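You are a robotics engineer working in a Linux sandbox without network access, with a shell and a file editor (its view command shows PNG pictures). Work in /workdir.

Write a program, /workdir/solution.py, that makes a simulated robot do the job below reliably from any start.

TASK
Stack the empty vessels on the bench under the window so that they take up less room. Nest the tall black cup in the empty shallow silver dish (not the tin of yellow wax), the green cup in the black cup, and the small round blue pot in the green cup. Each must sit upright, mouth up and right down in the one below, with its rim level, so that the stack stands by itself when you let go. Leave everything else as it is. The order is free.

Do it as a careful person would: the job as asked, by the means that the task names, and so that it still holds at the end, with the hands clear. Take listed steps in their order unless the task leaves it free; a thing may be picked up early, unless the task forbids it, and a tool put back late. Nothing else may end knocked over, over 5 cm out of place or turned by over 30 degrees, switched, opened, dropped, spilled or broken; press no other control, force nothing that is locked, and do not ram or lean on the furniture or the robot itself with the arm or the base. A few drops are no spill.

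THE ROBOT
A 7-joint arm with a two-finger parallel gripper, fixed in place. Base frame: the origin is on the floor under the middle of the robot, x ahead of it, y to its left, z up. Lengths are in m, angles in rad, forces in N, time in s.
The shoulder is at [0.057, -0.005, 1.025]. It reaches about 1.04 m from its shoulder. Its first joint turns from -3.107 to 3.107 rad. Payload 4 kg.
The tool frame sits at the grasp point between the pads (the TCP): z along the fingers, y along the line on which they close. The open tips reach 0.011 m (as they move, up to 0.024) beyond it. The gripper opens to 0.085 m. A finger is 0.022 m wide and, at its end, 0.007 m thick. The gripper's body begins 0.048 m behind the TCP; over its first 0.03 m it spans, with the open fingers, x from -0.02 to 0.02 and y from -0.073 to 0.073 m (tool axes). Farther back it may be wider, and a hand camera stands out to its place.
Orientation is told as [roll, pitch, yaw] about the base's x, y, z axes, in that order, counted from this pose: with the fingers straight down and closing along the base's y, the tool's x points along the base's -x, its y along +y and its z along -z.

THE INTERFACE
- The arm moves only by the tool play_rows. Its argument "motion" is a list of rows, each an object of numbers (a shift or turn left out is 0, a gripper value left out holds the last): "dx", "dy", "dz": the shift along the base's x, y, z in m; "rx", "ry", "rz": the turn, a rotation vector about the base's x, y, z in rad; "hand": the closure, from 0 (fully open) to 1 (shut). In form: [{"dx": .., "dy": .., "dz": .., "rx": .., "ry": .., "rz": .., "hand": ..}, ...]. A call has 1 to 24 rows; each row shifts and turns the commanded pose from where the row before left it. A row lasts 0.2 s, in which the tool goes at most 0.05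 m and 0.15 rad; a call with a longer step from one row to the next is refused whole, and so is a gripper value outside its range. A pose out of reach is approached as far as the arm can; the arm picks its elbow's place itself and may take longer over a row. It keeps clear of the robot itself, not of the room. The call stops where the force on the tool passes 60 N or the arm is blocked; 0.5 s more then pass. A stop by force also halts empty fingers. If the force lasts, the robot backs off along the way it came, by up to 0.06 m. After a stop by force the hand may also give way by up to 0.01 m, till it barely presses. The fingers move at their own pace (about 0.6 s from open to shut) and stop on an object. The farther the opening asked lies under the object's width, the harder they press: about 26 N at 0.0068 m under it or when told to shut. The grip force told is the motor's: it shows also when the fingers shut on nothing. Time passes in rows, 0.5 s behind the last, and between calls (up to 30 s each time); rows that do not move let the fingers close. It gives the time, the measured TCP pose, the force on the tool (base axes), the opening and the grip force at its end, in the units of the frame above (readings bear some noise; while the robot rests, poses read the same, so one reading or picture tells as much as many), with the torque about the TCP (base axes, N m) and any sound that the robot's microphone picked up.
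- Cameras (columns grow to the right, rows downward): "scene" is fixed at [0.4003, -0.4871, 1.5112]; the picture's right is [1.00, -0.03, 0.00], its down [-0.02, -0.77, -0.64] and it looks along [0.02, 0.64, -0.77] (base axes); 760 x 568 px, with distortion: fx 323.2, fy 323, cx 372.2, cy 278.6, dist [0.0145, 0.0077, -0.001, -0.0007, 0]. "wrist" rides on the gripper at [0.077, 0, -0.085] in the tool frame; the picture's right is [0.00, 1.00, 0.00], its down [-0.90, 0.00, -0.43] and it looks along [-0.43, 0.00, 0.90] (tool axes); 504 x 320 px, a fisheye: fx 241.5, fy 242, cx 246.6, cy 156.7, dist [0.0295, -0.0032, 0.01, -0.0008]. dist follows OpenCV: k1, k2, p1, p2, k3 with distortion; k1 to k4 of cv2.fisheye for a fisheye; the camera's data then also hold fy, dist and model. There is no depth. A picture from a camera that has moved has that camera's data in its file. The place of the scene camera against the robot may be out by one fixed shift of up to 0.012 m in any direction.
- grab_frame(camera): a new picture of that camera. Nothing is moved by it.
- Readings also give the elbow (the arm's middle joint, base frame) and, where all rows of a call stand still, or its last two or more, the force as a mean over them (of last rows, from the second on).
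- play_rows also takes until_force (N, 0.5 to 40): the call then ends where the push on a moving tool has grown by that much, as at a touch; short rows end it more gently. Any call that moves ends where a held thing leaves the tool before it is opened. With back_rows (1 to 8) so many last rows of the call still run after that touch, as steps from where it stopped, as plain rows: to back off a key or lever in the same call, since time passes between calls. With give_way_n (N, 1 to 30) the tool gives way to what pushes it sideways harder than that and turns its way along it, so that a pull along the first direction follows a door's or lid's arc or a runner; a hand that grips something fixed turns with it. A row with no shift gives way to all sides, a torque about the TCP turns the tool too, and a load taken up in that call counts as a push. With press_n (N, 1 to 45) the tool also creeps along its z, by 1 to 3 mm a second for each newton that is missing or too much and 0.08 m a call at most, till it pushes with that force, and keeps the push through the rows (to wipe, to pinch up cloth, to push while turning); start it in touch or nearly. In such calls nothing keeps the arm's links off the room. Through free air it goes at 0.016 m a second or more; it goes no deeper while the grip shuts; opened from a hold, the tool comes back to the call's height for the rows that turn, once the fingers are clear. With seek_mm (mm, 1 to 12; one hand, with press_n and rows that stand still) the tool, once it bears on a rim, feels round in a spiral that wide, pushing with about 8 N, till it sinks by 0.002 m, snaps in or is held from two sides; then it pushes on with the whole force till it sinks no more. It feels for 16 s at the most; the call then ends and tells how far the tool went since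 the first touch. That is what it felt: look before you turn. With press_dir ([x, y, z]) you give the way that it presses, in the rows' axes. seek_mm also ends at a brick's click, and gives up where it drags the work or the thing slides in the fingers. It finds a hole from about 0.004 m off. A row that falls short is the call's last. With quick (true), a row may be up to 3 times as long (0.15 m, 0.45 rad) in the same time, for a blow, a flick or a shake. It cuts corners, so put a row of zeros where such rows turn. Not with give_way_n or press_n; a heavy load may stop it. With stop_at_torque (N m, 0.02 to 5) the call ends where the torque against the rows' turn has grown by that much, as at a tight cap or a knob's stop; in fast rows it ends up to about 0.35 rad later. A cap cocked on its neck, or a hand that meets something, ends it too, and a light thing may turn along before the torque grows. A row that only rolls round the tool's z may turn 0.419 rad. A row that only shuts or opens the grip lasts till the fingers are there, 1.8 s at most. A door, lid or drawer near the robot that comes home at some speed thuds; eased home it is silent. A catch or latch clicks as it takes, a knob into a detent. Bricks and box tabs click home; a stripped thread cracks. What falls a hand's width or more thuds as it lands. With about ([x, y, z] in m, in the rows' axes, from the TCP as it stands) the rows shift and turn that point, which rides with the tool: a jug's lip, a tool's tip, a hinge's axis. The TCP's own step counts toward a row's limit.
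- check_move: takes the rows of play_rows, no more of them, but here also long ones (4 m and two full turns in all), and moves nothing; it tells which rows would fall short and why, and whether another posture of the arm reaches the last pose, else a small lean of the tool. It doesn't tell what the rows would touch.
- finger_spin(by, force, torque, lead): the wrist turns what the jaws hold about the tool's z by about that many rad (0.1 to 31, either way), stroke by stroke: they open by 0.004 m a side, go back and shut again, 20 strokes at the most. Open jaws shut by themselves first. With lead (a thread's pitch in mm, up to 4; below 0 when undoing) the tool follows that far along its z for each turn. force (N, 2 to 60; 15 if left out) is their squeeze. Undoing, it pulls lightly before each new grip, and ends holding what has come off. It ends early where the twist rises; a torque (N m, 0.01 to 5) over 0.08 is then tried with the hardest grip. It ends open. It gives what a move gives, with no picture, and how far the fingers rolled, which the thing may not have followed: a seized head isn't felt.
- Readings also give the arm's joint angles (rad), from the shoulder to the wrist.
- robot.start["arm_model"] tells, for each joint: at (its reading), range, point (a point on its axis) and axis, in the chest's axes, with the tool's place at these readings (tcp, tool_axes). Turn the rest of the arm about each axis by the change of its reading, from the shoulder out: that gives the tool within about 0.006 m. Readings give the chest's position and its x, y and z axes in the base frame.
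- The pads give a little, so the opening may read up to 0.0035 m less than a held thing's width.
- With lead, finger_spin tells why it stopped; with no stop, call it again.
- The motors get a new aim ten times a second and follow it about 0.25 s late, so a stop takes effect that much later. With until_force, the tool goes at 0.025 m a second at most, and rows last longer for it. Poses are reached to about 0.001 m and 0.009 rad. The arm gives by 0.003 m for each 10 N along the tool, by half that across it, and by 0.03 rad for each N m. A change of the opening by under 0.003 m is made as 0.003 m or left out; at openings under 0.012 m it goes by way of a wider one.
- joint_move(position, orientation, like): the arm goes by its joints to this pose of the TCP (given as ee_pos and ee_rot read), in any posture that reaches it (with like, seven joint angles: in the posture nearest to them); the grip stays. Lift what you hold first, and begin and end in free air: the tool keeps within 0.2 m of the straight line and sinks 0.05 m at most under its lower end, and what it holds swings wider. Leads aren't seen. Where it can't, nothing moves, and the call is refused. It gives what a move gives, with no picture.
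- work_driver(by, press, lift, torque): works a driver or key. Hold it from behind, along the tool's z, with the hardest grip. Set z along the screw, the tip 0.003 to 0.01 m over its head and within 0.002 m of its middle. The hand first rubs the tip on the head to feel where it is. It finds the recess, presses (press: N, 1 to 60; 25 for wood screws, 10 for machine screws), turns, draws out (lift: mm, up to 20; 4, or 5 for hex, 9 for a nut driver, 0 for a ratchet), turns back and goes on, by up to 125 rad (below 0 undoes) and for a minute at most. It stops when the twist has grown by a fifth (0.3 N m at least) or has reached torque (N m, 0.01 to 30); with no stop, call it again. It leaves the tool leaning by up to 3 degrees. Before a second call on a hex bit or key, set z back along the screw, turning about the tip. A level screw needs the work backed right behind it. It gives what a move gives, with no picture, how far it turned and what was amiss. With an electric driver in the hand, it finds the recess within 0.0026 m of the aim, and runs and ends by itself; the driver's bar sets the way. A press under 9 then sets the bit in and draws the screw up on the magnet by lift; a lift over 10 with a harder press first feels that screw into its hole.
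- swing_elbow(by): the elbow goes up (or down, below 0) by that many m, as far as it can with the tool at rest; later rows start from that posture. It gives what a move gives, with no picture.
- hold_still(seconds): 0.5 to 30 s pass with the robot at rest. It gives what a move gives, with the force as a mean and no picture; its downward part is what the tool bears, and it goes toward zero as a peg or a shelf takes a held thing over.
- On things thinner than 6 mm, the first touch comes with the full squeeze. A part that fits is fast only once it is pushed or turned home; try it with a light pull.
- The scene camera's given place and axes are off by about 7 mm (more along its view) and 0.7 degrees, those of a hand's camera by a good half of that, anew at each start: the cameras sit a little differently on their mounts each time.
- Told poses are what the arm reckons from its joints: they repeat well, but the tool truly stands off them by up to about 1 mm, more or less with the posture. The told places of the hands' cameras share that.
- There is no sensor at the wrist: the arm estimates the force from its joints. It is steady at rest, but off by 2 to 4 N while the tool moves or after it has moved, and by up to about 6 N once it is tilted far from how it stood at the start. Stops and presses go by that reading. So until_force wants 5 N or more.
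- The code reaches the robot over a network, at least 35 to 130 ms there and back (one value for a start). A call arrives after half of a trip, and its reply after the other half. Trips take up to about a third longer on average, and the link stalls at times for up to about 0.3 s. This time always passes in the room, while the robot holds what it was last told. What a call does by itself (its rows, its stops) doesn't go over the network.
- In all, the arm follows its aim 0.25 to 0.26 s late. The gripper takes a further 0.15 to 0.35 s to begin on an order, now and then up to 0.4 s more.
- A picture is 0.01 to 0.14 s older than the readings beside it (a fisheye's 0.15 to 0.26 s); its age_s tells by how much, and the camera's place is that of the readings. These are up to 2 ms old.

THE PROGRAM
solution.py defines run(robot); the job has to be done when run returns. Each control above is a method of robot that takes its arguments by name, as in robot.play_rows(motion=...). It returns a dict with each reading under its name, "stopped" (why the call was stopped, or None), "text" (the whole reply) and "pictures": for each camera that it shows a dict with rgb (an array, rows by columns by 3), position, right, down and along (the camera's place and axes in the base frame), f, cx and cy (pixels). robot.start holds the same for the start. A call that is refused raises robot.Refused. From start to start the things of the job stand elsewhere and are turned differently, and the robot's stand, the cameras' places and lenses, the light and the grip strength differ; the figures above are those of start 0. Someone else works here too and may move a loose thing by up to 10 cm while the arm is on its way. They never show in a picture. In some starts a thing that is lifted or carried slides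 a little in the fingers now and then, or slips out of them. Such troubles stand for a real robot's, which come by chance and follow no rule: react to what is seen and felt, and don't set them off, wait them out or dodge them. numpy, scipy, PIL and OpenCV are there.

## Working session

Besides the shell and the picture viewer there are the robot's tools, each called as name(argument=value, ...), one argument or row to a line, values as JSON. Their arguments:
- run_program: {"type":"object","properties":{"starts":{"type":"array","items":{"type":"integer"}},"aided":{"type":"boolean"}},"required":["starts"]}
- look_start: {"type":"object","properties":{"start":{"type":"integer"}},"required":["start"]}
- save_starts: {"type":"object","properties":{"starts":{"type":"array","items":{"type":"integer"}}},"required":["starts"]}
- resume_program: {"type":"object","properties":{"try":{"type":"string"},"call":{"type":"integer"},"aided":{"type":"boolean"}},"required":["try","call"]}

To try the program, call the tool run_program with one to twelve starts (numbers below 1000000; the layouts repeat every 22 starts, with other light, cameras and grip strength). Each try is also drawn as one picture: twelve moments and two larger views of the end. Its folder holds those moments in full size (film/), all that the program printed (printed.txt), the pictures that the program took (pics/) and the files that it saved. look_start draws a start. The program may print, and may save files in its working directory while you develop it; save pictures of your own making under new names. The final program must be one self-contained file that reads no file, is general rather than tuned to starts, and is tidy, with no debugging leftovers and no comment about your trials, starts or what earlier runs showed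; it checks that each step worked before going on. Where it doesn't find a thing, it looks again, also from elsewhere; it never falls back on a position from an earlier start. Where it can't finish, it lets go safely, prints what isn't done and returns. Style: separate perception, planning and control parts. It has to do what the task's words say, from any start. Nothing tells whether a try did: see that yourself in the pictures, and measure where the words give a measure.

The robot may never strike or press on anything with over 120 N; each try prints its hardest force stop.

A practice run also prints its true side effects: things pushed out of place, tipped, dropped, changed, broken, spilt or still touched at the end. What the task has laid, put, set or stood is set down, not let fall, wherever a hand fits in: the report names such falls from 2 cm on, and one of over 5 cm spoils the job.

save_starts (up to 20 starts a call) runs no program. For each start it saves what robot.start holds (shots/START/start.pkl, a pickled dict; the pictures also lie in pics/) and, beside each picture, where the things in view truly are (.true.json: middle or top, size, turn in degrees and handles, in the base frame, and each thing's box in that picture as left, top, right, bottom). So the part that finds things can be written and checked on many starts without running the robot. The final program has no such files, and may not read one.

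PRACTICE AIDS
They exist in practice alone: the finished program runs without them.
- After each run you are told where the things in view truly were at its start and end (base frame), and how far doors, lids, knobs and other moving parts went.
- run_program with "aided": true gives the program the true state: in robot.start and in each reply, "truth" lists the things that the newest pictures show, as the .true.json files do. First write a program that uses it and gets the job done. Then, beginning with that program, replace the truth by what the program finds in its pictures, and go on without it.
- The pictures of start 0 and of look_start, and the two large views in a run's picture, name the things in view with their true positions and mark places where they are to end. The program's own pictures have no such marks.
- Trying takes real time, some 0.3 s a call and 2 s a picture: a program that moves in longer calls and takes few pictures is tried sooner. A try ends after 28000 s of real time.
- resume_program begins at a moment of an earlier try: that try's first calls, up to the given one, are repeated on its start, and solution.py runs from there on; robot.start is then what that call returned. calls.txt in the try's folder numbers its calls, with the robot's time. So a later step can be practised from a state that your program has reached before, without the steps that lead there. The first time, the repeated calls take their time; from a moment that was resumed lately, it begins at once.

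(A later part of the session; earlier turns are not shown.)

run_program(
  starts=[123,124,125],
  aided=true,
)

```text
start 123: the program ran to its end; ended at 275 s after 195 calls; force stops 0; side effects: none; picture: runs/055_start123/film.png
truly, at the start (base frame, m): mixing cup middle [0.438, 0.232, 0.955], turned 112.0 degrees; hard oil dish middle [0.413, 0.009, 0.918], turned -22.0 degrees; plaster cup middle [0.52, -0.289, 0.945], turned 7.0 degrees; back box middle [0.525, -0.456, 0.923], turned 28.0 degrees; mixer paddle middle [0.63, 0.25, 1.172], turned to 0.0 degrees (shut 0.0, open 360.0); filler mixer head middle [0.659, 0.25, 1.394], slid to 0.0 (shut 0.0, open 0.17); oil brush middle [0.64, -0.19, 0.908], turned -86.0 degrees; filler mixer speed dial middle [0.72, 0.172, 0.98], turned to 0.0 degrees (shut 0.0, open 150.0)
truly, at the end (base frame, m): mixing cup middle [0.407, 0.008, 0.959], turned -169.0 degrees; hard oil dish middle [0.41, 0.009, 0.918], turned -21.0 degrees; plaster cup middle [0.407, 0.008, 0.969], turned 37.0 degrees; back box middle [0.409, 0.007, 0.951], turned 123.0 degrees; oil brush middle [0.64, -0.19, 0.908], turned -86.0 degrees; mixer paddle middle [0.63, 0.25, 1.172], turned to 0.0 degrees (shut 0.0, open 360.0); filler mixer speed dial middle [0.72, 0.172, 0.98], turned to 0.0 degrees (shut 0.0, open 150.0)
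truly, parts that move: mixer paddle turns from 0 (shut) to 360 (open) degrees: 0 at the start, 0 to 0 on the way, 0 at the end; filler mixer head slides from 0 (shut) to 170 (open) mm: 0 at the start, 0 to 0 on the way, 0 at the end; filler mixer speed dial turns from 0 (shut) to 150 (open) degrees: 0 at the start, 0 to 0 on the way, 0 at the end; paint shaker stop button slides from 0 (shut) to 3 (open) mm: -0 at the start, -0 to -0 on the way, -0 at the end; paint shaker timer dial turns from 0 (shut) to 120 (open) degrees: 0 at the start, 0 to 0 on the way, 0 at the end; paint shaker start button slides from 0 (shut) to 3 (open) mm: -0 at the start, -0 to -0 on the way, -0 at the end; glass cleaner spray trigger turns from 0 (shut) to 20 (open) degrees: -0 at the start, -0 to -0 on the way, -0 at the end
LAID black dir 85 [0.422 0.297 1.005] 85
Trying again: test.
    lying black 8 views 0.85 tilt 85 dir 95 err [7. 2. 0.]
    lying black 1 views 0.91 tilt 85 dir 94 err [4. 1. 0.]
  take_home cost 0.0 pitch 0.54 wrist -2.35
  check every row is in reach
Trying again: stopped in row 6: the held thing left the tool; the commanded pose is now the measured one.
LAID green dir 100 [ 0.505 -0.224  0.992] 84
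Trying again: test.
    lying green 8 views 0.80 tilt 84 dir 84 err [10. -2.  1.]
    lying green 1 views 0.93 tilt 84 dir 83 err [ 5. -3.  1.]
  take_home cost 0.0 pitch 0.52 wrist -1.31
  check every row is in reach
  -> True [0.003 0.008 0.   ] 0
Done: the black cup in the silver dish.
Done: the green cup in the black cup.
Done: the blue pot in the green cup.
t 274.7 pics 62

start 124: the program ran to its end; ended at 222 s after 168 calls; force stops 0; side effects: none; picture: runs/055_start124/film.png
truly, at the start (base frame, m): mixing cup middle [0.443, 0.177, 0.955], turned -10.0 degrees; hard oil dish middle [0.574, 0.01, 0.918], turned -73.0 degrees; plaster cup middle [0.437, -0.173, 0.945], turned 131.0 degrees; back box middle [0.395, -0.383, 0.923], turned 1.0 degrees; mixer paddle middle [0.63, 0.2, 1.172], turned to 0.0 degrees (shut 0.0, open 360.0)
truly, at the end (base frame, m): mixing cup middle [0.576, 0.013, 0.959], turned -21.0 degrees; hard oil dish middle [0.573, 0.011, 0.918], turned -73.0 degrees; plaster cup middle [0.576, 0.013, 0.969], turned -175.0 degrees; back box middle [0.574, 0.014, 0.951], turned 55.0 degrees; mixer paddle middle [0.63, 0.2, 1.172], turned to 0.0 degrees (shut 0.0, open 360.0); filler mixer speed dial middle [0.72, 0.122, 0.98], turned to 0.0 degrees (shut 0.0, open 150.0); oil brush middle [0.64, -0.24, 0.908], turned -86.0 degrees
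truly, parts that move: mixer paddle turns from 0 (shut) to 360 (open) degrees: 0 at the start, 0 to 0 on the way, 0 at the end; filler mixer speed dial turns from 0 (shut) to 150 (open) degrees: 0 at the start, 0 to 0 on the way, 0 at the end; paint shaker stop button slides from 0 (shut) to 3 (open) mm: -0 at the start, -0 to -0 on the way, -0 at the end; paint shaker timer dial turns from 0 (shut) to 120 (open) degrees: 0 at the start, 0 to 0 on the way, 0 at the end; paint shaker start button slides from 0 (shut) to 3 (open) mm: -0 at the start, -0 to -0 on the way, -0 at the end
LAID black dir 104 [0.409 0.241 1.005] 85
Trying again: test.
    lying black 8 views 0.84 tilt 85 dir 104 err [-3.  1.  0.]
    lying black 1 views 0.96 tilt 85 dir 103 err [-4. -1.  0.]
  take_home cost 0.0 pitch 0.54 wrist -2.13
  check every row is in reach
  -> True [-0.002  0.002  0.   ] 0
Trying again: the fingers missed the black cup.
Trying again: the arm fell short.
Done: the black cup in the silver dish.
Done: the green cup in the black cup.
Done: the blue pot in the green cup.
t 222.3 pics 49

start 125: the program ran to its end; ended at 219 s after 155 calls; force stops 0; side effects: none; picture: runs/055_start125/film.png
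truly, at the start (base frame, m): mixing cup middle [0.432, 0.136, 0.955], turned -97.0 degrees; hard oil dish middle [0.464, 0.0, 0.918], turned -180.0 degrees; plaster cup middle [0.418, -0.196, 0.945], turned -73.0 degrees; back box middle [0.472, -0.473, 0.923], turned -25.0 degrees; mixer paddle middle [0.63, 0.2, 1.172], turned to 0.0 degrees (shut 0.0, open 360.0); filler mixer head middle [0.659, 0.2, 1.394], slid to 0.0 (shut 0.0, open 0.17); filler mixer speed dial middle [0.72, 0.122, 0.98], turned to 0.0 degrees (shut 0.0, open 150.0)
truly, at the end (base frame, m): mixing cup middle [0.463, 0.0, 0.959], turned -132.0 degrees; hard oil dish middle [0.464, 0.001, 0.918], turned -180.0 degrees; plaster cup middle [0.463, 0.0, 0.969], turned 48.0 degrees; back box middle [0.463, 0.002, 0.951], turned 101.0 degrees; mixer paddle middle [0.63, 0.2, 1.172], turned to 0.0 degrees (shut 0.0, open 360.0); oil brush middle [0.64, -0.24, 0.908], turned -86.0 degrees; filler mixer speed dial middle [0.72, 0.122, 0.98], turned to 0.0 degrees (shut 0.0, open 150.0)
truly, parts that move: mixer paddle turns from 0 (shut) to 360 (open) degrees: 0 at the start, 0 to 0 on the way, 0 at the end; filler mixer head slides from 0 (shut) to 170 (open) mm: 0 at the start, 0 to 0 on the way, 0 at the end; filler mixer speed dial turns from 0 (shut) to 150 (open) degrees: 0 at the start, 0 to 0 on the way, 0 at the end; paint shaker stop button slides from 0 (shut) to 3 (open) mm: -0 at the start, -0 to -0 on the way, -0 at the end; paint shaker timer dial turns from 0 (shut) to 120 (open) degrees: 0 at the start, 0 to 0 on the way, 0 at the end; glass cleaner spray trigger turns from 0 (shut) to 20 (open) degrees: -0 at the start, -0 to -0 on the way, -0 at the end
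LAID black dir 96 [0.397 0.141 1.005] 85
Trying again: test.
    lying black 8 views 0.79 tilt 85 dir 134 err [-2. -1.  0.]
    lying black 1 views 0.87 tilt 85 dir 133 err [-2. -3.  0.]
  take_home cost 0.0 pitch 0.54 wrist -1.33
  check every row is in reach
  -> True [-0.002  0.002  0.   ] 0
LAID green dir 299 [ 0.412 -0.133  0.99 ] 0
Trying again: test.
Done: the black cup in the silver dish.
Done: the green cup in the black cup.
Done: the blue pot in the green cup.
t 218.8 pics 48
```

```bash
cd /workdir && cp dev/main.py solution.py && cmp solution.py dev/main_v5.py && echo same-as-validated && grep -nE "open\(|pickle|truth|imwrite|np\.(load|save)|sleep|TODO|debug|start [0-9]|trial" solution.py; grep -n "^import\|^from\|print(" solution.py; awk 'length>120' solution.py | wc -l
```

```text
same-as-validated
265:    trials = np.array(list(itertools.product(range(-4, 5), repeat=unknowns)))
284:        index = np.clip((step * trials @ effects - PROFILE[0]) / PROFILE_STEP, 0, len(PROFILE) - 1.01)
287:        centre += step * trials[np.argmax(scores)] @ moves
8:import contextlib
9:import itertools
10:import math
11:from collections import namedtuple
12:from dataclasses import dataclass, replace
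14:import cv2
15:import numpy as np
16:from scipy import ndimage
17:from scipy.signal import fftconvolve
18:from scipy.spatial.transform import Rotation
1158:                print(f"Trying again: {setback}.")
1174:        print(f"Stopping: {trouble}.")
1178:        print(f"The hand could not withdraw: {trouble}.")
1180:        print(f"{'Done' if vessel in job.stack else 'Not done'}: the {vessel.label} in the {target.label}.")
0
```

run_program(
  starts=[4024,4025,4026,4027,4028,4029,4030,4031,4032,4033,4034,4035],
)

```text
start 4024: the program ran to its end; ended at 117 s after 82 calls; force stops 0; side effects: none; picture: runs/056_start4024/film.png
truly, at the start (base frame, m): mixing cup middle [0.107, 0.576, 0.955], turned -70.0 degrees; hard oil dish middle [0.269, 0.392, 0.918], turned -90.0 degrees; plaster cup middle [0.458, 0.332, 0.945], turned -113.0 degrees; back box middle [0.6, 0.141, 0.923], turned 172.0 degrees
truly, at the end (base frame, m): mixing cup middle [0.267, 0.391, 0.959], turned -37.0 degrees; hard oil dish middle [0.269, 0.393, 0.918], turned -90.0 degrees; plaster cup middle [0.267, 0.391, 0.969], turned -63.0 degrees; back box middle [0.266, 0.393, 0.951], turned -161.0 degrees; oil brush middle [0.587, 0.389, 0.908], turned -41.0 degrees; mixer paddle middle [0.269, 0.693, 1.172], turned to 0.0 degrees (shut 0.0, open 360.0)
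truly, parts that move: mixer paddle turns from 0 (shut) to 360 (open) degrees: 0 at the start, 0 to 0 on the way, 0 at the end; filler mixer speed dial turns from 0 (shut) to 150 (open) degrees: 0 at the start, 0 to 0 on the way, 0 at the end; filler mixer head slides from 0 (shut) to 170 (open) mm: 0 at the start, 0 to 0 on the way, 0 at the end; paint shaker stop button slides from 0 (shut) to 3 (open) mm: -0 at the start, -0 to -0 on the way, -0 at the end; glass cleaner spray trigger turns from 0 (shut) to 20 (open) degrees: -0 at the start, -0 to -0 on the way, -0 at the end
Done: the black cup in the silver dish.
Done: the green cup in the black cup.
Done: the blue pot in the green cup.

start 4025: the program ran to its end; ended at 121 s after 88 calls; force stops 0; side effects: none; picture: runs/056_start4025/film.png
truly, at the start (base frame, m): mixing cup middle [0.146, 0.495, 0.955], turned 107.0 degrees; hard oil dish middle [0.372, 0.354, 0.918], turned -124.0 degrees; plaster cup middle [0.446, 0.214, 0.945], turned 92.0 degrees; back box middle [0.646, -0.003, 0.923], turned 123.0 degrees; mixer paddle middle [0.339, 0.622, 1.172], turned to 0.0 degrees (shut 0.0, open 360.0); filler mixer head middle [0.36, 0.643, 1.394], slid to 0.0 (shut 0.0, open 0.17)
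truly, at the end (base frame, m): mixing cup middle [0.373, 0.352, 0.959], turned 119.0 degrees; hard oil dish middle [0.372, 0.353, 0.918], turned -123.0 degrees; plaster cup middle [0.373, 0.352, 0.969], turned 67.0 degrees; back box middle [0.373, 0.353, 0.951], turned 91.0 degrees; mixer paddle middle [0.339, 0.622, 1.172], turned to 0.0 degrees (shut 0.0, open 360.0); oil brush middle [0.658, 0.318, 0.908], turned -41.0 degrees
truly, parts that move: mixer paddle turns from 0 (shut) to 360 (open) degrees: 0 at the start, 0 to 0 on the way, 0 at the end; filler mixer head slides from 0 (shut) to 170 (open) mm: 0 at the start, 0 to 0 on the way, 0 at the end; filler mixer speed dial turns from 0 (shut) to 150 (open) degrees: 0 at the start, 0 to 0 on the way, 0 at the end; paint shaker stop button slides from 0 (shut) to 3 (open) mm: -0 at the start, -0 to -0 on the way, -0 at the end; paint shaker timer dial turns from 0 (shut) to 120 (open) degrees: 0 at the start, 0 to 0 on the way, 0 at the end
Trying again: the green cup hangs askew.
Done: the black cup in the silver dish.
Done: the green cup in the black cup.
Done: the blue pot in the green cup.

start 4026: the program ran to its end; ended at 112 s after 74 calls; force stops 0; side effects: none; picture: runs/056_start4026/film.png
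truly, at the start (base frame, m): mixing cup middle [0.403, 0.228, 0.955], turned -121.0 degrees; hard oil dish middle [0.527, -0.022, 0.918], turned 0.0 degrees; plaster cup middle [0.412, -0.215, 0.945], turned -74.0 degrees; back box middle [0.375, -0.348, 0.923], turned -123.0 degrees; mixer paddle middle [0.63, 0.2, 1.172], turned to 0.0 degrees (shut 0.0, open 360.0); filler mixer head middle [0.659, 0.2, 1.394], slid to 0.0 (shut 0.0, open 0.17); paint shaker timer dial middle [0.51, 0.632, 1.075], turned to 0.0 degrees (shut 0.0, open 120.0); paint shaker stop button middle [0.516, 0.608, 0.99], slid to -0.0 (shut 0.0, open 0.003); filler mixer speed dial middle [0.72, 0.122, 0.98], turned to 0.0 degrees (shut 0.0, open 150.0)
truly, at the end (base frame, m): mixing cup middle [0.528, -0.023, 0.959], turned -131.0 degrees; hard oil dish middle [0.527, -0.021, 0.918], turned 0.0 degrees; plaster cup middle [0.528, -0.023, 0.969], turned -54.0 degrees; back box middle [0.529, -0.021, 0.951], turned -128.0 degrees; mixer paddle middle [0.63, 0.2, 1.172], turned to 0.0 degrees (shut 0.0, open 360.0); oil brush middle [0.64, -0.24, 0.908], turned -86.0 degrees; filler mixer speed dial middle [0.72, 0.122, 0.98], turned to 0.0 degrees (shut 0.0, open 150.0)
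truly, parts that move: mixer paddle turns from 0 (shut) to 360 (open) degrees: 0 at the start, 0 to 0 on the way, 0 at the end; filler mixer head slides from 0 (shut) to 170 (open) mm: 0 at the start, 0 to 0 on the way, 0 at the end; paint shaker timer dial turns from 0 (shut) to 120 (open) degrees: 0 at the start, 0 to 0 on the way, 0 at the end; paint shaker stop button slides from 0 (shut) to 3 (open) mm: -0 at the start, -0 to -0 on the way, -0 at the end; filler mixer speed dial turns from 0 (shut) to 150 (open) degrees: 0 at the start, 0 to 0 on the way, 0 at the end
Done: the black cup in the silver dish.
Done: the green cup in the black cup.
Done: the blue pot in the green cup.

start 4027: the program ran to its end; ended at 156 s after 124 calls; force stops 0; side effects: none; picture: runs/056_start4027/film.png
truly, at the start (base frame, m): mixing cup middle [0.31, 0.424, 0.955], turned -114.0 degrees; hard oil dish middle [0.247, 0.279, 0.918], turned -46.0 degrees; plaster cup middle [0.433, 0.127, 0.945], turned -121.0 degrees; back box middle [0.585, -0.018, 0.923], turned -47.0 degrees; oil brush middle [0.516, 0.318, 0.908], turned -41.0 degrees; wax sponge middle [0.672, 0.163, 0.916]
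truly, at the end (base frame, m): mixing cup middle [0.248, 0.277, 0.959], turned -114.0 degrees; hard oil dish middle [0.247, 0.279, 0.918], turned -46.0 degrees; plaster cup middle [0.248, 0.277, 0.969], turned -88.0 degrees; back box middle [0.245, 0.279, 0.951], turned -72.0 degrees; oil brush middle [0.516, 0.318, 0.908], turned -41.0 degrees; mixer paddle middle [0.198, 0.622, 1.172], turned to 0.0 degrees (shut 0.0, open 360.0); filler mixer speed dial middle [0.317, 0.631, 0.98], turned to 0.0 degrees (shut 0.0, open 150.0)
truly, parts that move: mixer paddle turns from 0 (shut) to 360 (open) degrees: 0 at the start, 0 to 0 on the way, 0 at the end; filler mixer head slides from 0 (shut) to 170 (open) mm: 0 at the start, 0 to 0 on the way, 0 at the end; filler mixer speed dial turns from 0 (shut) to 150 (open) degrees: 0 at the start, 0 to 0 on the way, 0 at the end; glass cleaner spray trigger turns from 0 (shut) to 20 (open) degrees: -0 at the start, -0 to -0 on the way, -0 at the end
Trying again: the black cup hangs askew.
Trying again: the fingers met the rim of the black cup.
Trying again: stopped in row 6: the held thing left the tool; the commanded pose is now the measured one.
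Trying again: stopped in row 5: the held thing left the tool; the commanded pose is now the measured one.
Done: the black cup in the silver dish.
Done: the green cup in the black cup.
Done: the blue pot in the green cup.

start 4028: the program ran to its end; ended at 117 s after 86 calls; force stops 0; side effects: none; picture: runs/056_start4028/film.png
truly, at the start (base frame, m): mixing cup middle [0.359, 0.295, 0.955], turned 42.0 degrees; hard oil dish middle [0.467, 0.404, 0.918], turned -31.0 degrees; plaster cup middle [0.67, 0.116, 0.945], turned 40.0 degrees; back box middle [0.689, -0.028, 0.923], turned 105.0 degrees
truly, at the end (base frame, m): mixing cup middle [0.467, 0.405, 0.959], turned 43.0 degrees; hard oil dish middle [0.467, 0.405, 0.918], turned -31.0 degrees; plaster cup middle [0.467, 0.405, 0.969], turned 68.0 degrees; back box middle [0.465, 0.405, 0.951], turned 98.0 degrees; oil brush middle [0.658, 0.318, 0.908], turned -41.0 degrees
truly, parts that move: mixer paddle turns from 0 (shut) to 360 (open) degrees: 0 at the start, 0 to 0 on the way, 0 at the end; filler mixer speed dial turns from 0 (shut) to 150 (open) degrees: 0 at the start, 0 to 0 on the way, 0 at the end; glass cleaner spray trigger turns from 0 (shut) to 20 (open) degrees: -0 at the start, -0 to -0 on the way, -0 at the end
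Trying again: stopped in row 14: the held thing left the tool; the commanded pose is now the measured one.
Done: the black cup in the silver dish.
Done: the green cup in the black cup.
Done: the blue pot in the green cup.

start 4029: the program ran to its end; ended at 202 s after 150 calls; force stops 0; side effects: none; picture: runs/056_start4029/film.png
truly, at the start (base frame, m): mixing cup middle [0.421, 0.371, 0.955], turned 135.0 degrees; hard oil dish middle [0.384, 0.112, 0.918], turned 8.0 degrees; plaster cup middle [0.432, -0.053, 0.945], turned -73.0 degrees; back box middle [0.379, -0.276, 0.923], turned -153.0 degrees; mixer paddle middle [0.63, 0.3, 1.172], turned to 0.0 degrees (shut 0.0, open 360.0)
truly, at the end (base frame, m): mixing cup middle [0.386, 0.12, 0.959], turned 146.0 degrees; hard oil dish middle [0.383, 0.12, 0.918], turned 8.0 degrees; plaster cup middle [0.386, 0.12, 0.969], turned -34.0 degrees; back box middle [0.388, 0.122, 0.951], turned -78.0 degrees; mixer paddle middle [0.63, 0.3, 1.172], turned to 0.0 degrees (shut 0.0, open 360.0); filler mixer speed dial middle [0.72, 0.222, 0.98], turned to 0.0 degrees (shut 0.0, open 150.0); oil brush middle [0.64, -0.14, 0.908], turned -86.0 degrees
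truly, parts that move: mixer paddle turns from 0 (shut) to 360 (open) degrees: 0 at the start, 0 to 0 on the way, 0 at the end; filler mixer head slides from 0 (shut) to 170 (open) mm: 0 at the start, 0 to 0 on the way, 0 at the end; filler mixer speed dial turns from 0 (shut) to 150 (open) degrees: 0 at the start, 0 to 0 on the way, 0 at the end; paint shaker stop button slides from 0 (shut) to 3 (open) mm: -0 at the start, -0 to -0 on the way, -0 at the end; paint shaker start button slides from 0 (shut) to 3 (open) mm: -0 at the start, -0 to -0 on the way, -0 at the end; paint shaker timer dial turns from 0 (shut) to 120 (open) degrees: 0 at the start, 0 to 0 on the way, 0 at the end; glass cleaner spray trigger turns from 0 (shut) to 20 (open) degrees: -0 at the start, -0 to -0 on the way, -0 at the end
Trying again: the black cup does not go into the silver dish.
Trying again: the fingers met the rim of the black cup.
Trying again: the black cup does not go into the silver dish.
Done: the black cup in the silver dish.
Done: the green cup in the black cup.
Done: the blue pot in the green cup.

start 4030: the program ran to its end; ended at 104 s after 74 calls; force stops 0; side effects: none; picture: runs/056_start4030/film.png
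truly, at the start (base frame, m): mixing cup middle [0.061, 0.641, 0.955], turned 131.0 degrees; hard oil dish middle [0.354, 0.329, 0.918], turned 165.0 degrees; plaster cup middle [0.503, 0.243, 0.945], turned -47.0 degrees; back box middle [0.576, 0.071, 0.923], turned 60.0 degrees
truly, at the end (base frame, m): mixing cup middle [0.353, 0.327, 0.959], turned 109.0 degrees; hard oil dish middle [0.355, 0.33, 0.918], turned 165.0 degrees; plaster cup middle [0.352, 0.327, 0.969], turned -20.0 degrees; back box middle [0.353, 0.328, 0.951], turned 99.0 degrees; mixer paddle middle [0.339, 0.622, 1.172], turned to 0.0 degrees (shut 0.0, open 360.0); oil brush middle [0.658, 0.318, 0.908], turned -41.0 degrees
truly, parts that move: mixer paddle turns from 0 (shut) to 360 (open) degrees: 0 at the start, 0 to 0 on the way, 0 at the end; filler mixer head slides from 0 (shut) to 170 (open) mm: 0 at the start, 0 to 0 on the way, 0 at the end; filler mixer speed dial turns from 0 (shut) to 150 (open) degrees: 0 at the start, 0 to 0 on the way, 0 at the end; paint shaker timer dial turns from 0 (shut) to 120 (open) degrees: 0 at the start, 0 to 0 on the way, 0 at the end; paint shaker stop button slides from 0 (shut) to 3 (open) mm: -0 at the start, -0 to -0 on the way, -0 at the end; paint shaker start button slides from 0 (shut) to 3 (open) mm: -0 at the start, -0 to -0 on the way, -0 at the end; glass cleaner spray trigger turns from 0 (shut) to 20 (open) degrees: -0 at the start, -0 to -0 on the way, -0 at the end
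Done: the black cup in the silver dish.
Done: the green cup in the black cup.
Done: the blue pot in the green cup.

start 4031: the program ran to its end; ended at 104 s after 82 calls; force stops 0; side effects: none; picture: runs/056_start4031/film.png
truly, at the start (base frame, m): mixing cup middle [0.406, 0.197, 0.955], turned -31.0 degrees; hard oil dish middle [0.611, 0.111, 0.918], turned -6.0 degrees; plaster cup middle [0.475, -0.105, 0.945], turned 24.0 degrees; back box middle [0.438, -0.387, 0.923], turned -19.0 degrees; oil brush middle [0.64, -0.14, 0.908], turned -86.0 degrees
truly, at the end (base frame, m): mixing cup middle [0.609, 0.11, 0.959], turned -22.0 degrees; hard oil dish middle [0.611, 0.112, 0.918], turned -6.0 degrees; plaster cup middle [0.609, 0.11, 0.969], turned 55.0 degrees; back box middle [0.613, 0.114, 0.951], turned 54.0 degrees; oil brush middle [0.64, -0.14, 0.908], turned -86.0 degrees; mixer paddle middle [0.63, 0.3, 1.172], turned to 0.0 degrees (shut 0.0, open 360.0); filler mixer speed dial middle [0.72, 0.222, 0.98], turned to 0.0 degrees (shut 0.0, open 150.0)
truly, parts that move: mixer paddle turns from 0 (shut) to 360 (open) degrees: 0 at the start, 0 to 0 on the way, 0 at the end; filler mixer head slides from 0 (shut) to 170 (open) mm: 0 at the start, 0 to 0 on the way, 0 at the end; filler mixer speed dial turns from 0 (shut) to 150 (open) degrees: 0 at the start, 0 to 0 on the way, 0 at the end; glass cleaner spray trigger turns from 0 (shut) to 20 (open) degrees: -0 at the start, -0 to -0 on the way, -0 at the end
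Trying again: the fingers met the rim of the black cup.
Done: the black cup in the silver dish.
Done: the green cup in the black cup.
Done: the blue pot in the green cup.

start 4032: the program ran to its end; ended at 108 s after 82 calls; force stops 0; side effects: none; picture: runs/056_start4032/film.png
truly, at the start (base frame, m): mixing cup middle [0.295, 0.394, 0.955], turned -36.0 degrees; hard oil dish middle [0.439, 0.467, 0.918], turned 98.0 degrees; plaster cup middle [0.407, 0.277, 0.945], turned -135.0 degrees; back box middle [0.63, 0.097, 0.923], turned 129.0 degrees; oil brush middle [0.587, 0.318, 0.908], turned -41.0 degrees
truly, at the end (base frame, m): mixing cup middle [0.438, 0.467, 0.959], turned -48.0 degrees; hard oil dish middle [0.44, 0.468, 0.918], turned 98.0 degrees; plaster cup middle [0.438, 0.467, 0.969], turned -125.0 degrees; back box middle [0.436, 0.466, 0.951], turned -179.0 degrees; oil brush middle [0.587, 0.318, 0.908], turned -41.0 degrees; mixer paddle middle [0.269, 0.622, 1.172], turned to 0.0 degrees (shut 0.0, open 360.0); filler mixer speed dial middle [0.387, 0.631, 0.98], turned to 0.0 degrees (shut 0.0, open 150.0)
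truly, parts that move: mixer paddle turns from 0 (shut) to 360 (open) degrees: 0 at the start, 0 to 0 on the way, 0 at the end; filler mixer head slides from 0 (shut) to 170 (open) mm: 0 at the start, 0 to 0 on the way, 0 at the end; filler mixer speed dial turns from 0 (shut) to 150 (open) degrees: 0 at the start, 0 to 0 on the way, 0 at the end; glass cleaner spray trigger turns from 0 (shut) to 20 (open) degrees: -0 at the start, -0 to -0 on the way, -0 at the end
Trying again: the fingers missed the blue pot.
Done: the black cup in the silver dish.
Done: the green cup in the black cup.
Done: the blue pot in the green cup.

start 4033: the program ran to its end; ended at 137 s after 88 calls; force stops 0; side effects: none; picture: runs/056_start4033/film.png
truly, at the start (base frame, m): mixing cup middle [0.375, 0.405, 0.955], turned 110.0 degrees; hard oil dish middle [0.371, 0.023, 0.918], turned -172.0 degrees; plaster cup middle [0.343, -0.259, 0.945], turned 110.0 degrees; back box middle [0.39, -0.418, 0.923], turned -94.0 degrees; mixer paddle middle [0.58, 0.25, 1.172], turned to 0.0 degrees (shut 0.0, open 360.0); filler mixer head middle [0.609, 0.25, 1.394], slid to 0.0 (shut 0.0, open 0.17); filler mixer speed dial middle [0.67, 0.172, 0.98], turned to 0.0 degrees (shut 0.0, open 150.0); oil brush middle [0.59, -0.19, 0.908], turned -86.0 degrees
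truly, at the end (base frame, m): mixing cup middle [0.37, 0.022, 0.959], turned -23.0 degrees; hard oil dish middle [0.371, 0.024, 0.918], turned -172.0 degrees; plaster cup middle [0.37, 0.022, 0.969], turned 157.0 degrees; back box middle [0.37, 0.024, 0.951], turned -116.0 degrees; oil brush middle [0.59, -0.19, 0.908], turned -86.0 degrees; mixer paddle middle [0.58, 0.25, 1.172], turned to 0.0 degrees (shut 0.0, open 360.0); filler mixer speed dial middle [0.67, 0.172, 0.98], turned to 0.0 degrees (shut 0.0, open 150.0); open wax tin middle [0.75, -0.09, 0.914], turned -90.0 degrees
truly, parts that move: mixer paddle turns from 0 (shut) to 360 (open) degrees: 0 at the start, 0 to 0 on the way, 0 at the end; filler mixer head slides from 0 (shut) to 170 (open) mm: 0 at the start, 0 to 0 on the way, 0 at the end; filler mixer speed dial turns from 0 (shut) to 150 (open) degrees: 0 at the start, 0 to 0 on the way, 0 at the end; paint shaker timer dial turns from 0 (shut) to 120 (open) degrees: 0 at the start, 0 to 0 on the way, 0 at the end; paint shaker stop button slides from 0 (shut) to 3 (open) mm: -0 at the start, -0 to -0 on the way, -0 at the end; paint shaker start button slides from 0 (shut) to 3 (open) mm: -0 at the start, -0 to -0 on the way, -0 at the end; paint shaker door turns from 0 (shut) to 110 (open) degrees: 0 at the start, 0 to 0 on the way, 0 at the end; glass cleaner spray trigger turns from 0 (shut) to 20 (open) degrees: -0 at the start, -0 to -0 on the way, -0 at the end
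Trying again: the fingers missed the blue pot.
Done: the black cup in the silver dish.
Done: the green cup in the black cup.
Done: the blue pot in the green cup.

start 4034: the program ran to its end; ended at 132 s after 94 calls; force stops 0; side effects: none; picture: runs/056_start4034/film.png
truly, at the start (base frame, m): mixing cup middle [0.403, 0.197, 0.955], turned 100.0 degrees; hard oil dish middle [0.565, 0.023, 0.918], turned 96.0 degrees; plaster cup middle [0.483, -0.12, 0.945], turned -7.0 degrees; back box middle [0.474, -0.308, 0.923], turned -129.0 degrees; mixer paddle middle [0.63, 0.25, 1.172], turned to 0.0 degrees (shut 0.0, open 360.0); oil brush middle [0.64, -0.19, 0.908], turned -86.0 degrees
truly, at the end (base frame, m): mixing cup middle [0.567, 0.019, 0.959], turned 73.0 degrees; hard oil dish middle [0.565, 0.021, 0.918], turned 97.0 degrees; plaster cup middle [0.567, 0.019, 0.969], turned 21.0 degrees; back box middle [0.566, 0.019, 0.951], turned -124.0 degrees; oil brush middle [0.64, -0.19, 0.908], turned -86.0 degrees; mixer paddle middle [0.63, 0.25, 1.172], turned to 0.0 degrees (shut 0.0, open 360.0); filler mixer speed dial middle [0.72, 0.172, 0.98], turned to 0.0 degrees (shut 0.0, open 150.0)
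truly, parts that move: mixer paddle turns from 0 (shut) to 360 (open) degrees: 0 at the start, 0 to 0 on the way, 0 at the end; filler mixer head slides from 0 (shut) to 170 (open) mm: 0 at the start, 0 to 0 on the way, 0 at the end; filler mixer speed dial turns from 0 (shut) to 150 (open) degrees: 0 at the start, 0 to 0 on the way, 0 at the end; glass cleaner spray trigger turns from 0 (shut) to 20 (open) degrees: -0 at the start, -0 to -0 on the way, -0 at the end
Done: the black cup in the silver dish.
Done: the green cup in the black cup.
Done: the blue pot in the green cup.

start 4035: the program ran to its end; ended at 129 s after 92 calls; force stops 0; side effects: none; picture: runs/056_start4035/film.png
truly, at the start (base frame, m): mixing cup middle [0.487, 0.433, 0.955], turned -52.0 degrees; hard oil dish middle [0.356, 0.108, 0.918], turned 17.0 degrees; plaster cup middle [0.463, -0.099, 0.945], turned 175.0 degrees; back box middle [0.357, -0.343, 0.923], turned 62.0 degrees; mixer paddle middle [0.58, 0.25, 1.172], turned to 0.0 degrees (shut 0.0, open 360.0); filler mixer head middle [0.609, 0.25, 1.394], slid to 0.0 (shut 0.0, open 0.17); filler mixer speed dial middle [0.67, 0.172, 0.98], turned to 0.0 degrees (shut 0.0, open 150.0); oil brush middle [0.59, -0.19, 0.908], turned -86.0 degrees
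truly, at the end (base frame, m): mixing cup middle [0.354, 0.109, 0.959], turned 44.0 degrees; hard oil dish middle [0.355, 0.11, 0.918], turned 17.0 degrees; plaster cup middle [0.354, 0.11, 0.969], turned -162.0 degrees; back box middle [0.352, 0.11, 0.951], turned 79.0 degrees; mixer paddle middle [0.58, 0.25, 1.172], turned to 0.0 degrees (shut 0.0, open 360.0); filler mixer speed dial middle [0.67, 0.172, 0.98], turned to 0.0 degrees (shut 0.0, open 150.0); oil brush middle [0.59, -0.19, 0.908], turned -86.0 degrees; filler mixer head middle [0.609, 0.25, 1.394], slid to 0.0 (shut 0.0, open 0.17)
truly, parts that move: mixer paddle turns from 0 (shut) to 360 (open) degrees: 0 at the start, 0 to 0 on the way, 0 at the end; filler mixer head slides from 0 (shut) to 170 (open) mm: 0 at the start, 0 to 0 on the way, 0 at the end; filler mixer speed dial turns from 0 (shut) to 150 (open) degrees: 0 at the start, 0 to 0 on the way, 0 at the end; paint shaker timer dial turns from 0 (shut) to 120 (open) degrees: 0 at the start, 0 to 0 on the way, 0 at the end; paint shaker door turns from 0 (shut) to 110 (open) degrees: 0 at the start, 0 to 0 on the way, 0 at the end; paint shaker stop button slides from 0 (shut) to 3 (open) mm: -0 at the start, -0 to -0 on the way, -0 at the end; paint shaker start button slides from 0 (shut) to 3 (open) mm: -0 at the start, -0 to -0 on the way, -0 at the end; glass cleaner spray trigger turns from 0 (shut) to 20 (open) degrees: -0 at the start, -0 to -0 on the way, -0 at the end
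Trying again: the fingers missed the green cup.
Done: the black cup in the silver dish.
Done: the green cup in the black cup.
Done: the blue pot in the green cup.
```

```bash
cd /workdir && cut -c1-230 runs/056_start4029/calls.txt | sed -n 14,100p; ls runs/056_start4029/pics | grep png | tr '\n' ' '; cat dev/sh2.py
```

```text
14 19.7 s play_rows
15 19.8 s grab_frame
16 26.6 s play_rows
17 26.7 s grab_frame
18 31.8 s play_rows
19 31.9 s grab_frame
20 33.1 s play_rows
21 33.2 s grab_frame
22 34.8 s play_rows
23 36.7 s play_rows
24 38.0 s play_rows
25 39.0 s play_rows
26 39.1 s grab_frame
27 44.5 s play_rows
28 45.3 s play_rows
29 45.4 s grab_frame
30 46.2 s play_rows
31 48.2 s play_rows
32 49.1 s play_rows
33 50.0 s play_rows
34 50.0 s grab_frame
35 50.9 s play_rows
36 52.5 s play_rows
37 53.5 s play_rows
38 54.3 s play_rows
39 54.4 s grab_frame
40 55.2 s play_rows
41 56.9 s play_rows
42 57.9 s play_rows
43 63.5 s play_rows
44 64.2 s play_rows
45 66.0 s play_rows
46 67.7 s play_rows
47 69.3 s play_rows
48 74.5 s play_rows
49 74.6 s grab_frame
50 80.8 s play_rows
51 80.9 s grab_frame
52 81.9 s play_rows
53 82.0 s grab_frame
54 82.8 s play_rows
55 84.7 s play_rows
56 85.5 s play_rows
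57 86.6 s play_rows
58 89.4 s play_rows
59 89.5 s grab_frame
60 90.5 s play_rows
61 90.6 s grab_frame
62 91.8 s play_rows
63 91.8 s grab_frame
64 92.7 s play_rows
65 94.5 s play_rows
66 95.9 s play_rows
67 96.9 s play_rows
68 97.0 s grab_frame
69 99.8 s play_rows
70 99.8 s grab_frame
71 100.6 s play_rows
72 102.5 s play_rows
73 103.5 s play_rows
74 104.3 s play_rows
75 104.4 s grab_frame
76 105.2 s play_rows
77 107.1 s play_rows
78 108.1 s play_rows
79 108.9 s play_rows
80 109.0 s grab_frame
81 109.8 s play_rows
82 111.8 s play_rows
83 112.8 s play_rows
84 115.2 s play_rows
85 117.0 s play_rows
86 118.5 s play_rows
87 120.1 s play_rows
88 123.7 s play_rows
89 123.8 s grab_frame
90 127.2 s play_rows
91 127.3 s grab_frame
92 128.4 s play_rows
93 128.5 s grab_frame
94 129.3 s play_rows
95 131.2 s play_rows
96 132.7 s play_rows
97 133.7 s play_rows
98 133.7 s grab_frame
99 136.2 s play_rows
100 136.2 s grab_frame
000_scene.png 000_wrist.png 001_scene.png 006_wrist.png 008_wrist.png 011_wrist.png 013_wrist.png 015_wrist.png 017_wrist.png 020_wrist.png 023_wrist.png 025_wrist.png 031_wrist.png 035_wrist.png 041_wrist.png 046_wrist.png 060_wrist.png 063_wrist.png 065_wrist.png 072_wrist.png 074_wrist.png 077_wrist.png 083_wrist.png 085_wrist.png 091_wrist.png 097_wrist.png 108_wrist.png 110_wrist.png 112_wrist.png 118_wrist.png 120_wrist.png 127_wrist.png 130_wrist.png 132_wrist.png 138_wrist.png 140_wrist.png 155_wrist.png 157_wrist.png 159_wrist.png 165_wrist.png 167_wrist.png 174_wrist.png import sys,pickle,numpy as np,cv2
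tiles=[]
for a in sys.argv[1:]:
    run,ids=a.split(':'); log=pickle.load(open(f'/workdir/runs/{run}/log.pkl','rb'))
    for i in ids.split(','):
        im=cv2.resize(np.ascontiguousarray(log[int(i)]['pic']['rgb']),(400,254),interpolation=cv2.INTER_AREA); cv2.putText(im,f'{run[9:]}:{i}',(150,15),0,0.5,(255,0,0),1); tiles.append(im)
while len(tiles)%3: tiles.append(np.zeros_like(tiles[0]))
cv2.imwrite('/workdir/dev/a.png',np.vstack([np.hstack(tiles[i:i+3]) for i in range(0,len(tiles),3)])[...,::-1])
```

View /workdir/runs/056_start4029/film.png

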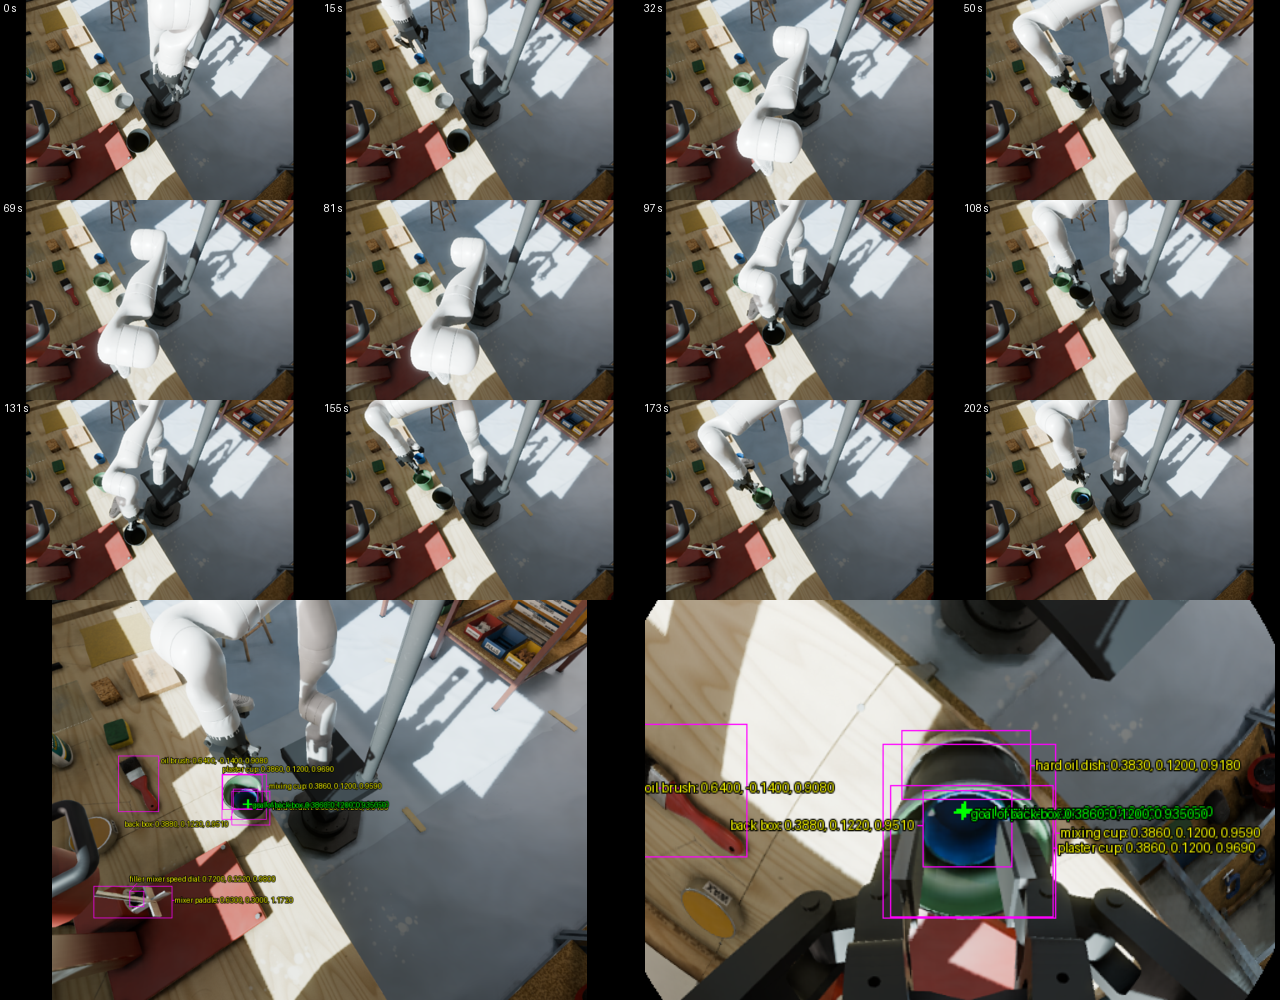

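```bash
cd /workdir && cat dev/main.py dev/wrap.py > solution.py && cat dev/wrap.py && cat dev/ev.sh
```

```text
# ---- development logging
import pickle as _pk, time as _tm
_run = run
_EV = []
_NM = {'mixing cup': BLACK, 'hard oil dish': DISH, 'plaster cup': GREEN, 'back box': BLUE}
class _Spy:
    def __init__(s, r): s.r = r; s.start = r.start; s.Refused = r.Refused; s.truth = {}; s.last = r.start; s.pics = []; s.note(r.start)
    def note(s, rep):
        t = rep.get('truth') or []
        for x in (t.get('things', []) if isinstance(t, dict) else t): s.truth[x['name']] = x
        if 'ee_pos' in rep: s.last = rep
        return rep
    def __getattr__(s, n):
        def f(**k):
            rep = s.note(getattr(s.r, n)(**k)); l = s.last
            if n == 'grab_frame':
                import sys
                fr = sys._getframe(1); names = []
                while fr: names.append(fr.f_code.co_name); fr = fr.f_back
                tag = [x for x in names if x not in ('picture', 'view', 'g', 'f')][:2]
                s.pics.append(dict(tag=' '.join(tag), cam=k['camera'], pic=rep['pictures'][k['camera']], p=np.array(l['ee_pos']), rot=l['ee_rot'], gap=l['finger_gap'], truth=dict(s.truth)))
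                _EV.append(f"  pic {len(s.pics)-1} {tag}")
            elif n == 'check_move': _EV.append('  check ' + rep['text'][:200]); print('  check', rep['text'][:90])
            else:
                _EV.append(f"  {n} t={l['clock']} p={l['ee_pos']} r={l['ee_rot']} gap={l['finger_gap']} gf={l['grasp_force']} F={l['wrist_force']} q={l['joint angles']} {(l['stopped'] or '')[:70]}")
            return rep
        return f
def _tr(v):
    for n, w in _NM.items():
        if w is v and n in _S.truth:
            t = _S.truth[n]; return np.array([*t['centre'][:2], t['centre'][2] + v.height / 2]), t['tilt']
    return None, None
def _log(name):
    f0 = globals()[name]
    def g(view, v, *a, **k):
        r = f0(view, v, *a, **k); t, tilt = _tr(v)
        c = r[1] if name == 'spot_rim' else r
        e = '' if t is None else f" err={np.round(1000 * (c - t), 1)} tilt={tilt}"
        _EV.append(f"    {name} {v.colour} {np.round(c, 4)} {(r[0] if name == 'spot_rim' else 0):.2f} {a[1:]}{k}{e}")
        return r
    globals()[name] = g
_log('spot_rim'); _log('fit_rim')
_sl = spot_leaning
def spot_leaning(views, v, stack):
    f = _sl(views, v, stack); t, tilt = _tr(v)
    mid = f.rim - Rotation.from_rotvec(f.tilt * heading(f.direction + math.pi / 2)).apply(v.height / 2 * UP)
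    msg = f"    leaning {v.colour} {f.score:.2f} tilt {math.degrees(f.tilt):.0f}/{tilt} dir {math.degrees(f.direction):.0f} err {None if t is None else np.round(1000 * (mid + v.height / 2 * UP - t))}"
    _EV.append(msg); print(msg); return f
_sy = spot_lying
def spot_lying(views, v, near, within):
    f = _sy(views, v, near, within); t, tilt = _tr(v)
    msg = f"    lying {v.colour} {len(views)} views {f.score:.2f} tilt {tilt} dir {math.degrees(f.direction) % 360:.0f} err {None if t is None else np.round(1000 * (f.middle + v.height / 2 * UP - t))}"
    _EV.append(msg); print(msg); return f
def _meth(name):
    f0 = getattr(Job, name)
    def g(self, *a, **k):
        global _J
        _J = self
        _EV.append(f"{name} {[x.colour for x in a if isinstance(x, Vessel)]} truth " + ' '.join(f"{v.colour}{np.round(_tr(v)[0], 3)}/{_tr(v)[1]}" for v in VESSELS if _tr(v)[0] is not None))
        r = f0(self, *a, **k)
        if name == 'survey': _EV.append('  -> ' + ' '.join(f"{v.colour}{np.round(x, 3)}" for v, x in self.rims.items()))
        return r
    setattr(Job, name, g)
for _n in ('survey', 'inspect', 'pick', 'place', 'let_go', 'recover', 'settle', 'work_down', 'stand_up', 'right', 'set_down', 'take_home'): _meth(_n)
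def run(robot):
    global _S
    _S = _Spy(robot)
    try: _run(_S)
    finally:
        open('events.txt', 'w').write('\n'.join(_EV) + '\n')
        _pk.dump(_S.pics, open('log.pkl', 'wb')); np.save('mixer.npy', _J.mixer.outside)
        print('t', _S.last['clock'], 'pics', len(_S.pics))
grep -v "^  pic" runs/$1/events.txt | sed 's/F=.*q=\[.*\]//; s/{.*}//; s/(0.[0-9]*,)//; s/  */ /g' | cut -c1-${2:-150}
```

run_program(
  starts=[4029],
  aided=true,
)

```text
start 4029: the program ran to its end; ended at 121 s after 89 calls; force stops 0; side effects: none; picture: runs/057_start4029/film.png
truly, at the start (base frame, m): mixing cup middle [0.421, 0.371, 0.955], turned 135.0 degrees; hard oil dish middle [0.384, 0.112, 0.918], turned 8.0 degrees; plaster cup middle [0.432, -0.053, 0.945], turned -73.0 degrees; back box middle [0.379, -0.276, 0.923], turned -153.0 degrees; mixer paddle middle [0.63, 0.3, 1.172], turned to 0.0 degrees (shut 0.0, open 360.0)
truly, at the end (base frame, m): mixing cup middle [0.384, 0.115, 0.959], turned 175.0 degrees; hard oil dish middle [0.383, 0.113, 0.918], turned 8.0 degrees; plaster cup middle [0.384, 0.115, 0.969], turned -31.0 degrees; back box middle [0.386, 0.115, 0.951], turned -76.0 degrees; mixer paddle middle [0.63, 0.3, 1.172], turned to 0.0 degrees (shut 0.0, open 360.0); oil brush middle [0.64, -0.14, 0.908], turned -86.0 degrees; filler mixer speed dial middle [0.72, 0.222, 0.98], turned to 0.0 degrees (shut 0.0, open 150.0)
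truly, parts that move: mixer paddle turns from 0 (shut) to 360 (open) degrees: 0 at the start, 0 to 0 on the way, 0 at the end; filler mixer head slides from 0 (shut) to 170 (open) mm: 0 at the start, 0 to 0 on the way, 0 at the end; filler mixer speed dial turns from 0 (shut) to 150 (open) degrees: 0 at the start, 0 to 0 on the way, 0 at the end; paint shaker stop button slides from 0 (shut) to 3 (open) mm: -0 at the start, -0 to -0 on the way, -0 at the end; paint shaker timer dial turns from 0 (shut) to 120 (open) degrees: 0 at the start, 0 to 0 on the way, 0 at the end; paint shaker start button slides from 0 (shut) to 3 (open) mm: -0 at the start, -0 to -0 on the way, -0 at the end
Trying again: the fingers missed the black cup.
Done: the black cup in the silver dish.
Done: the green cup in the black cup.
Done: the blue pot in the green cup.
t 120.5 pics 26
```

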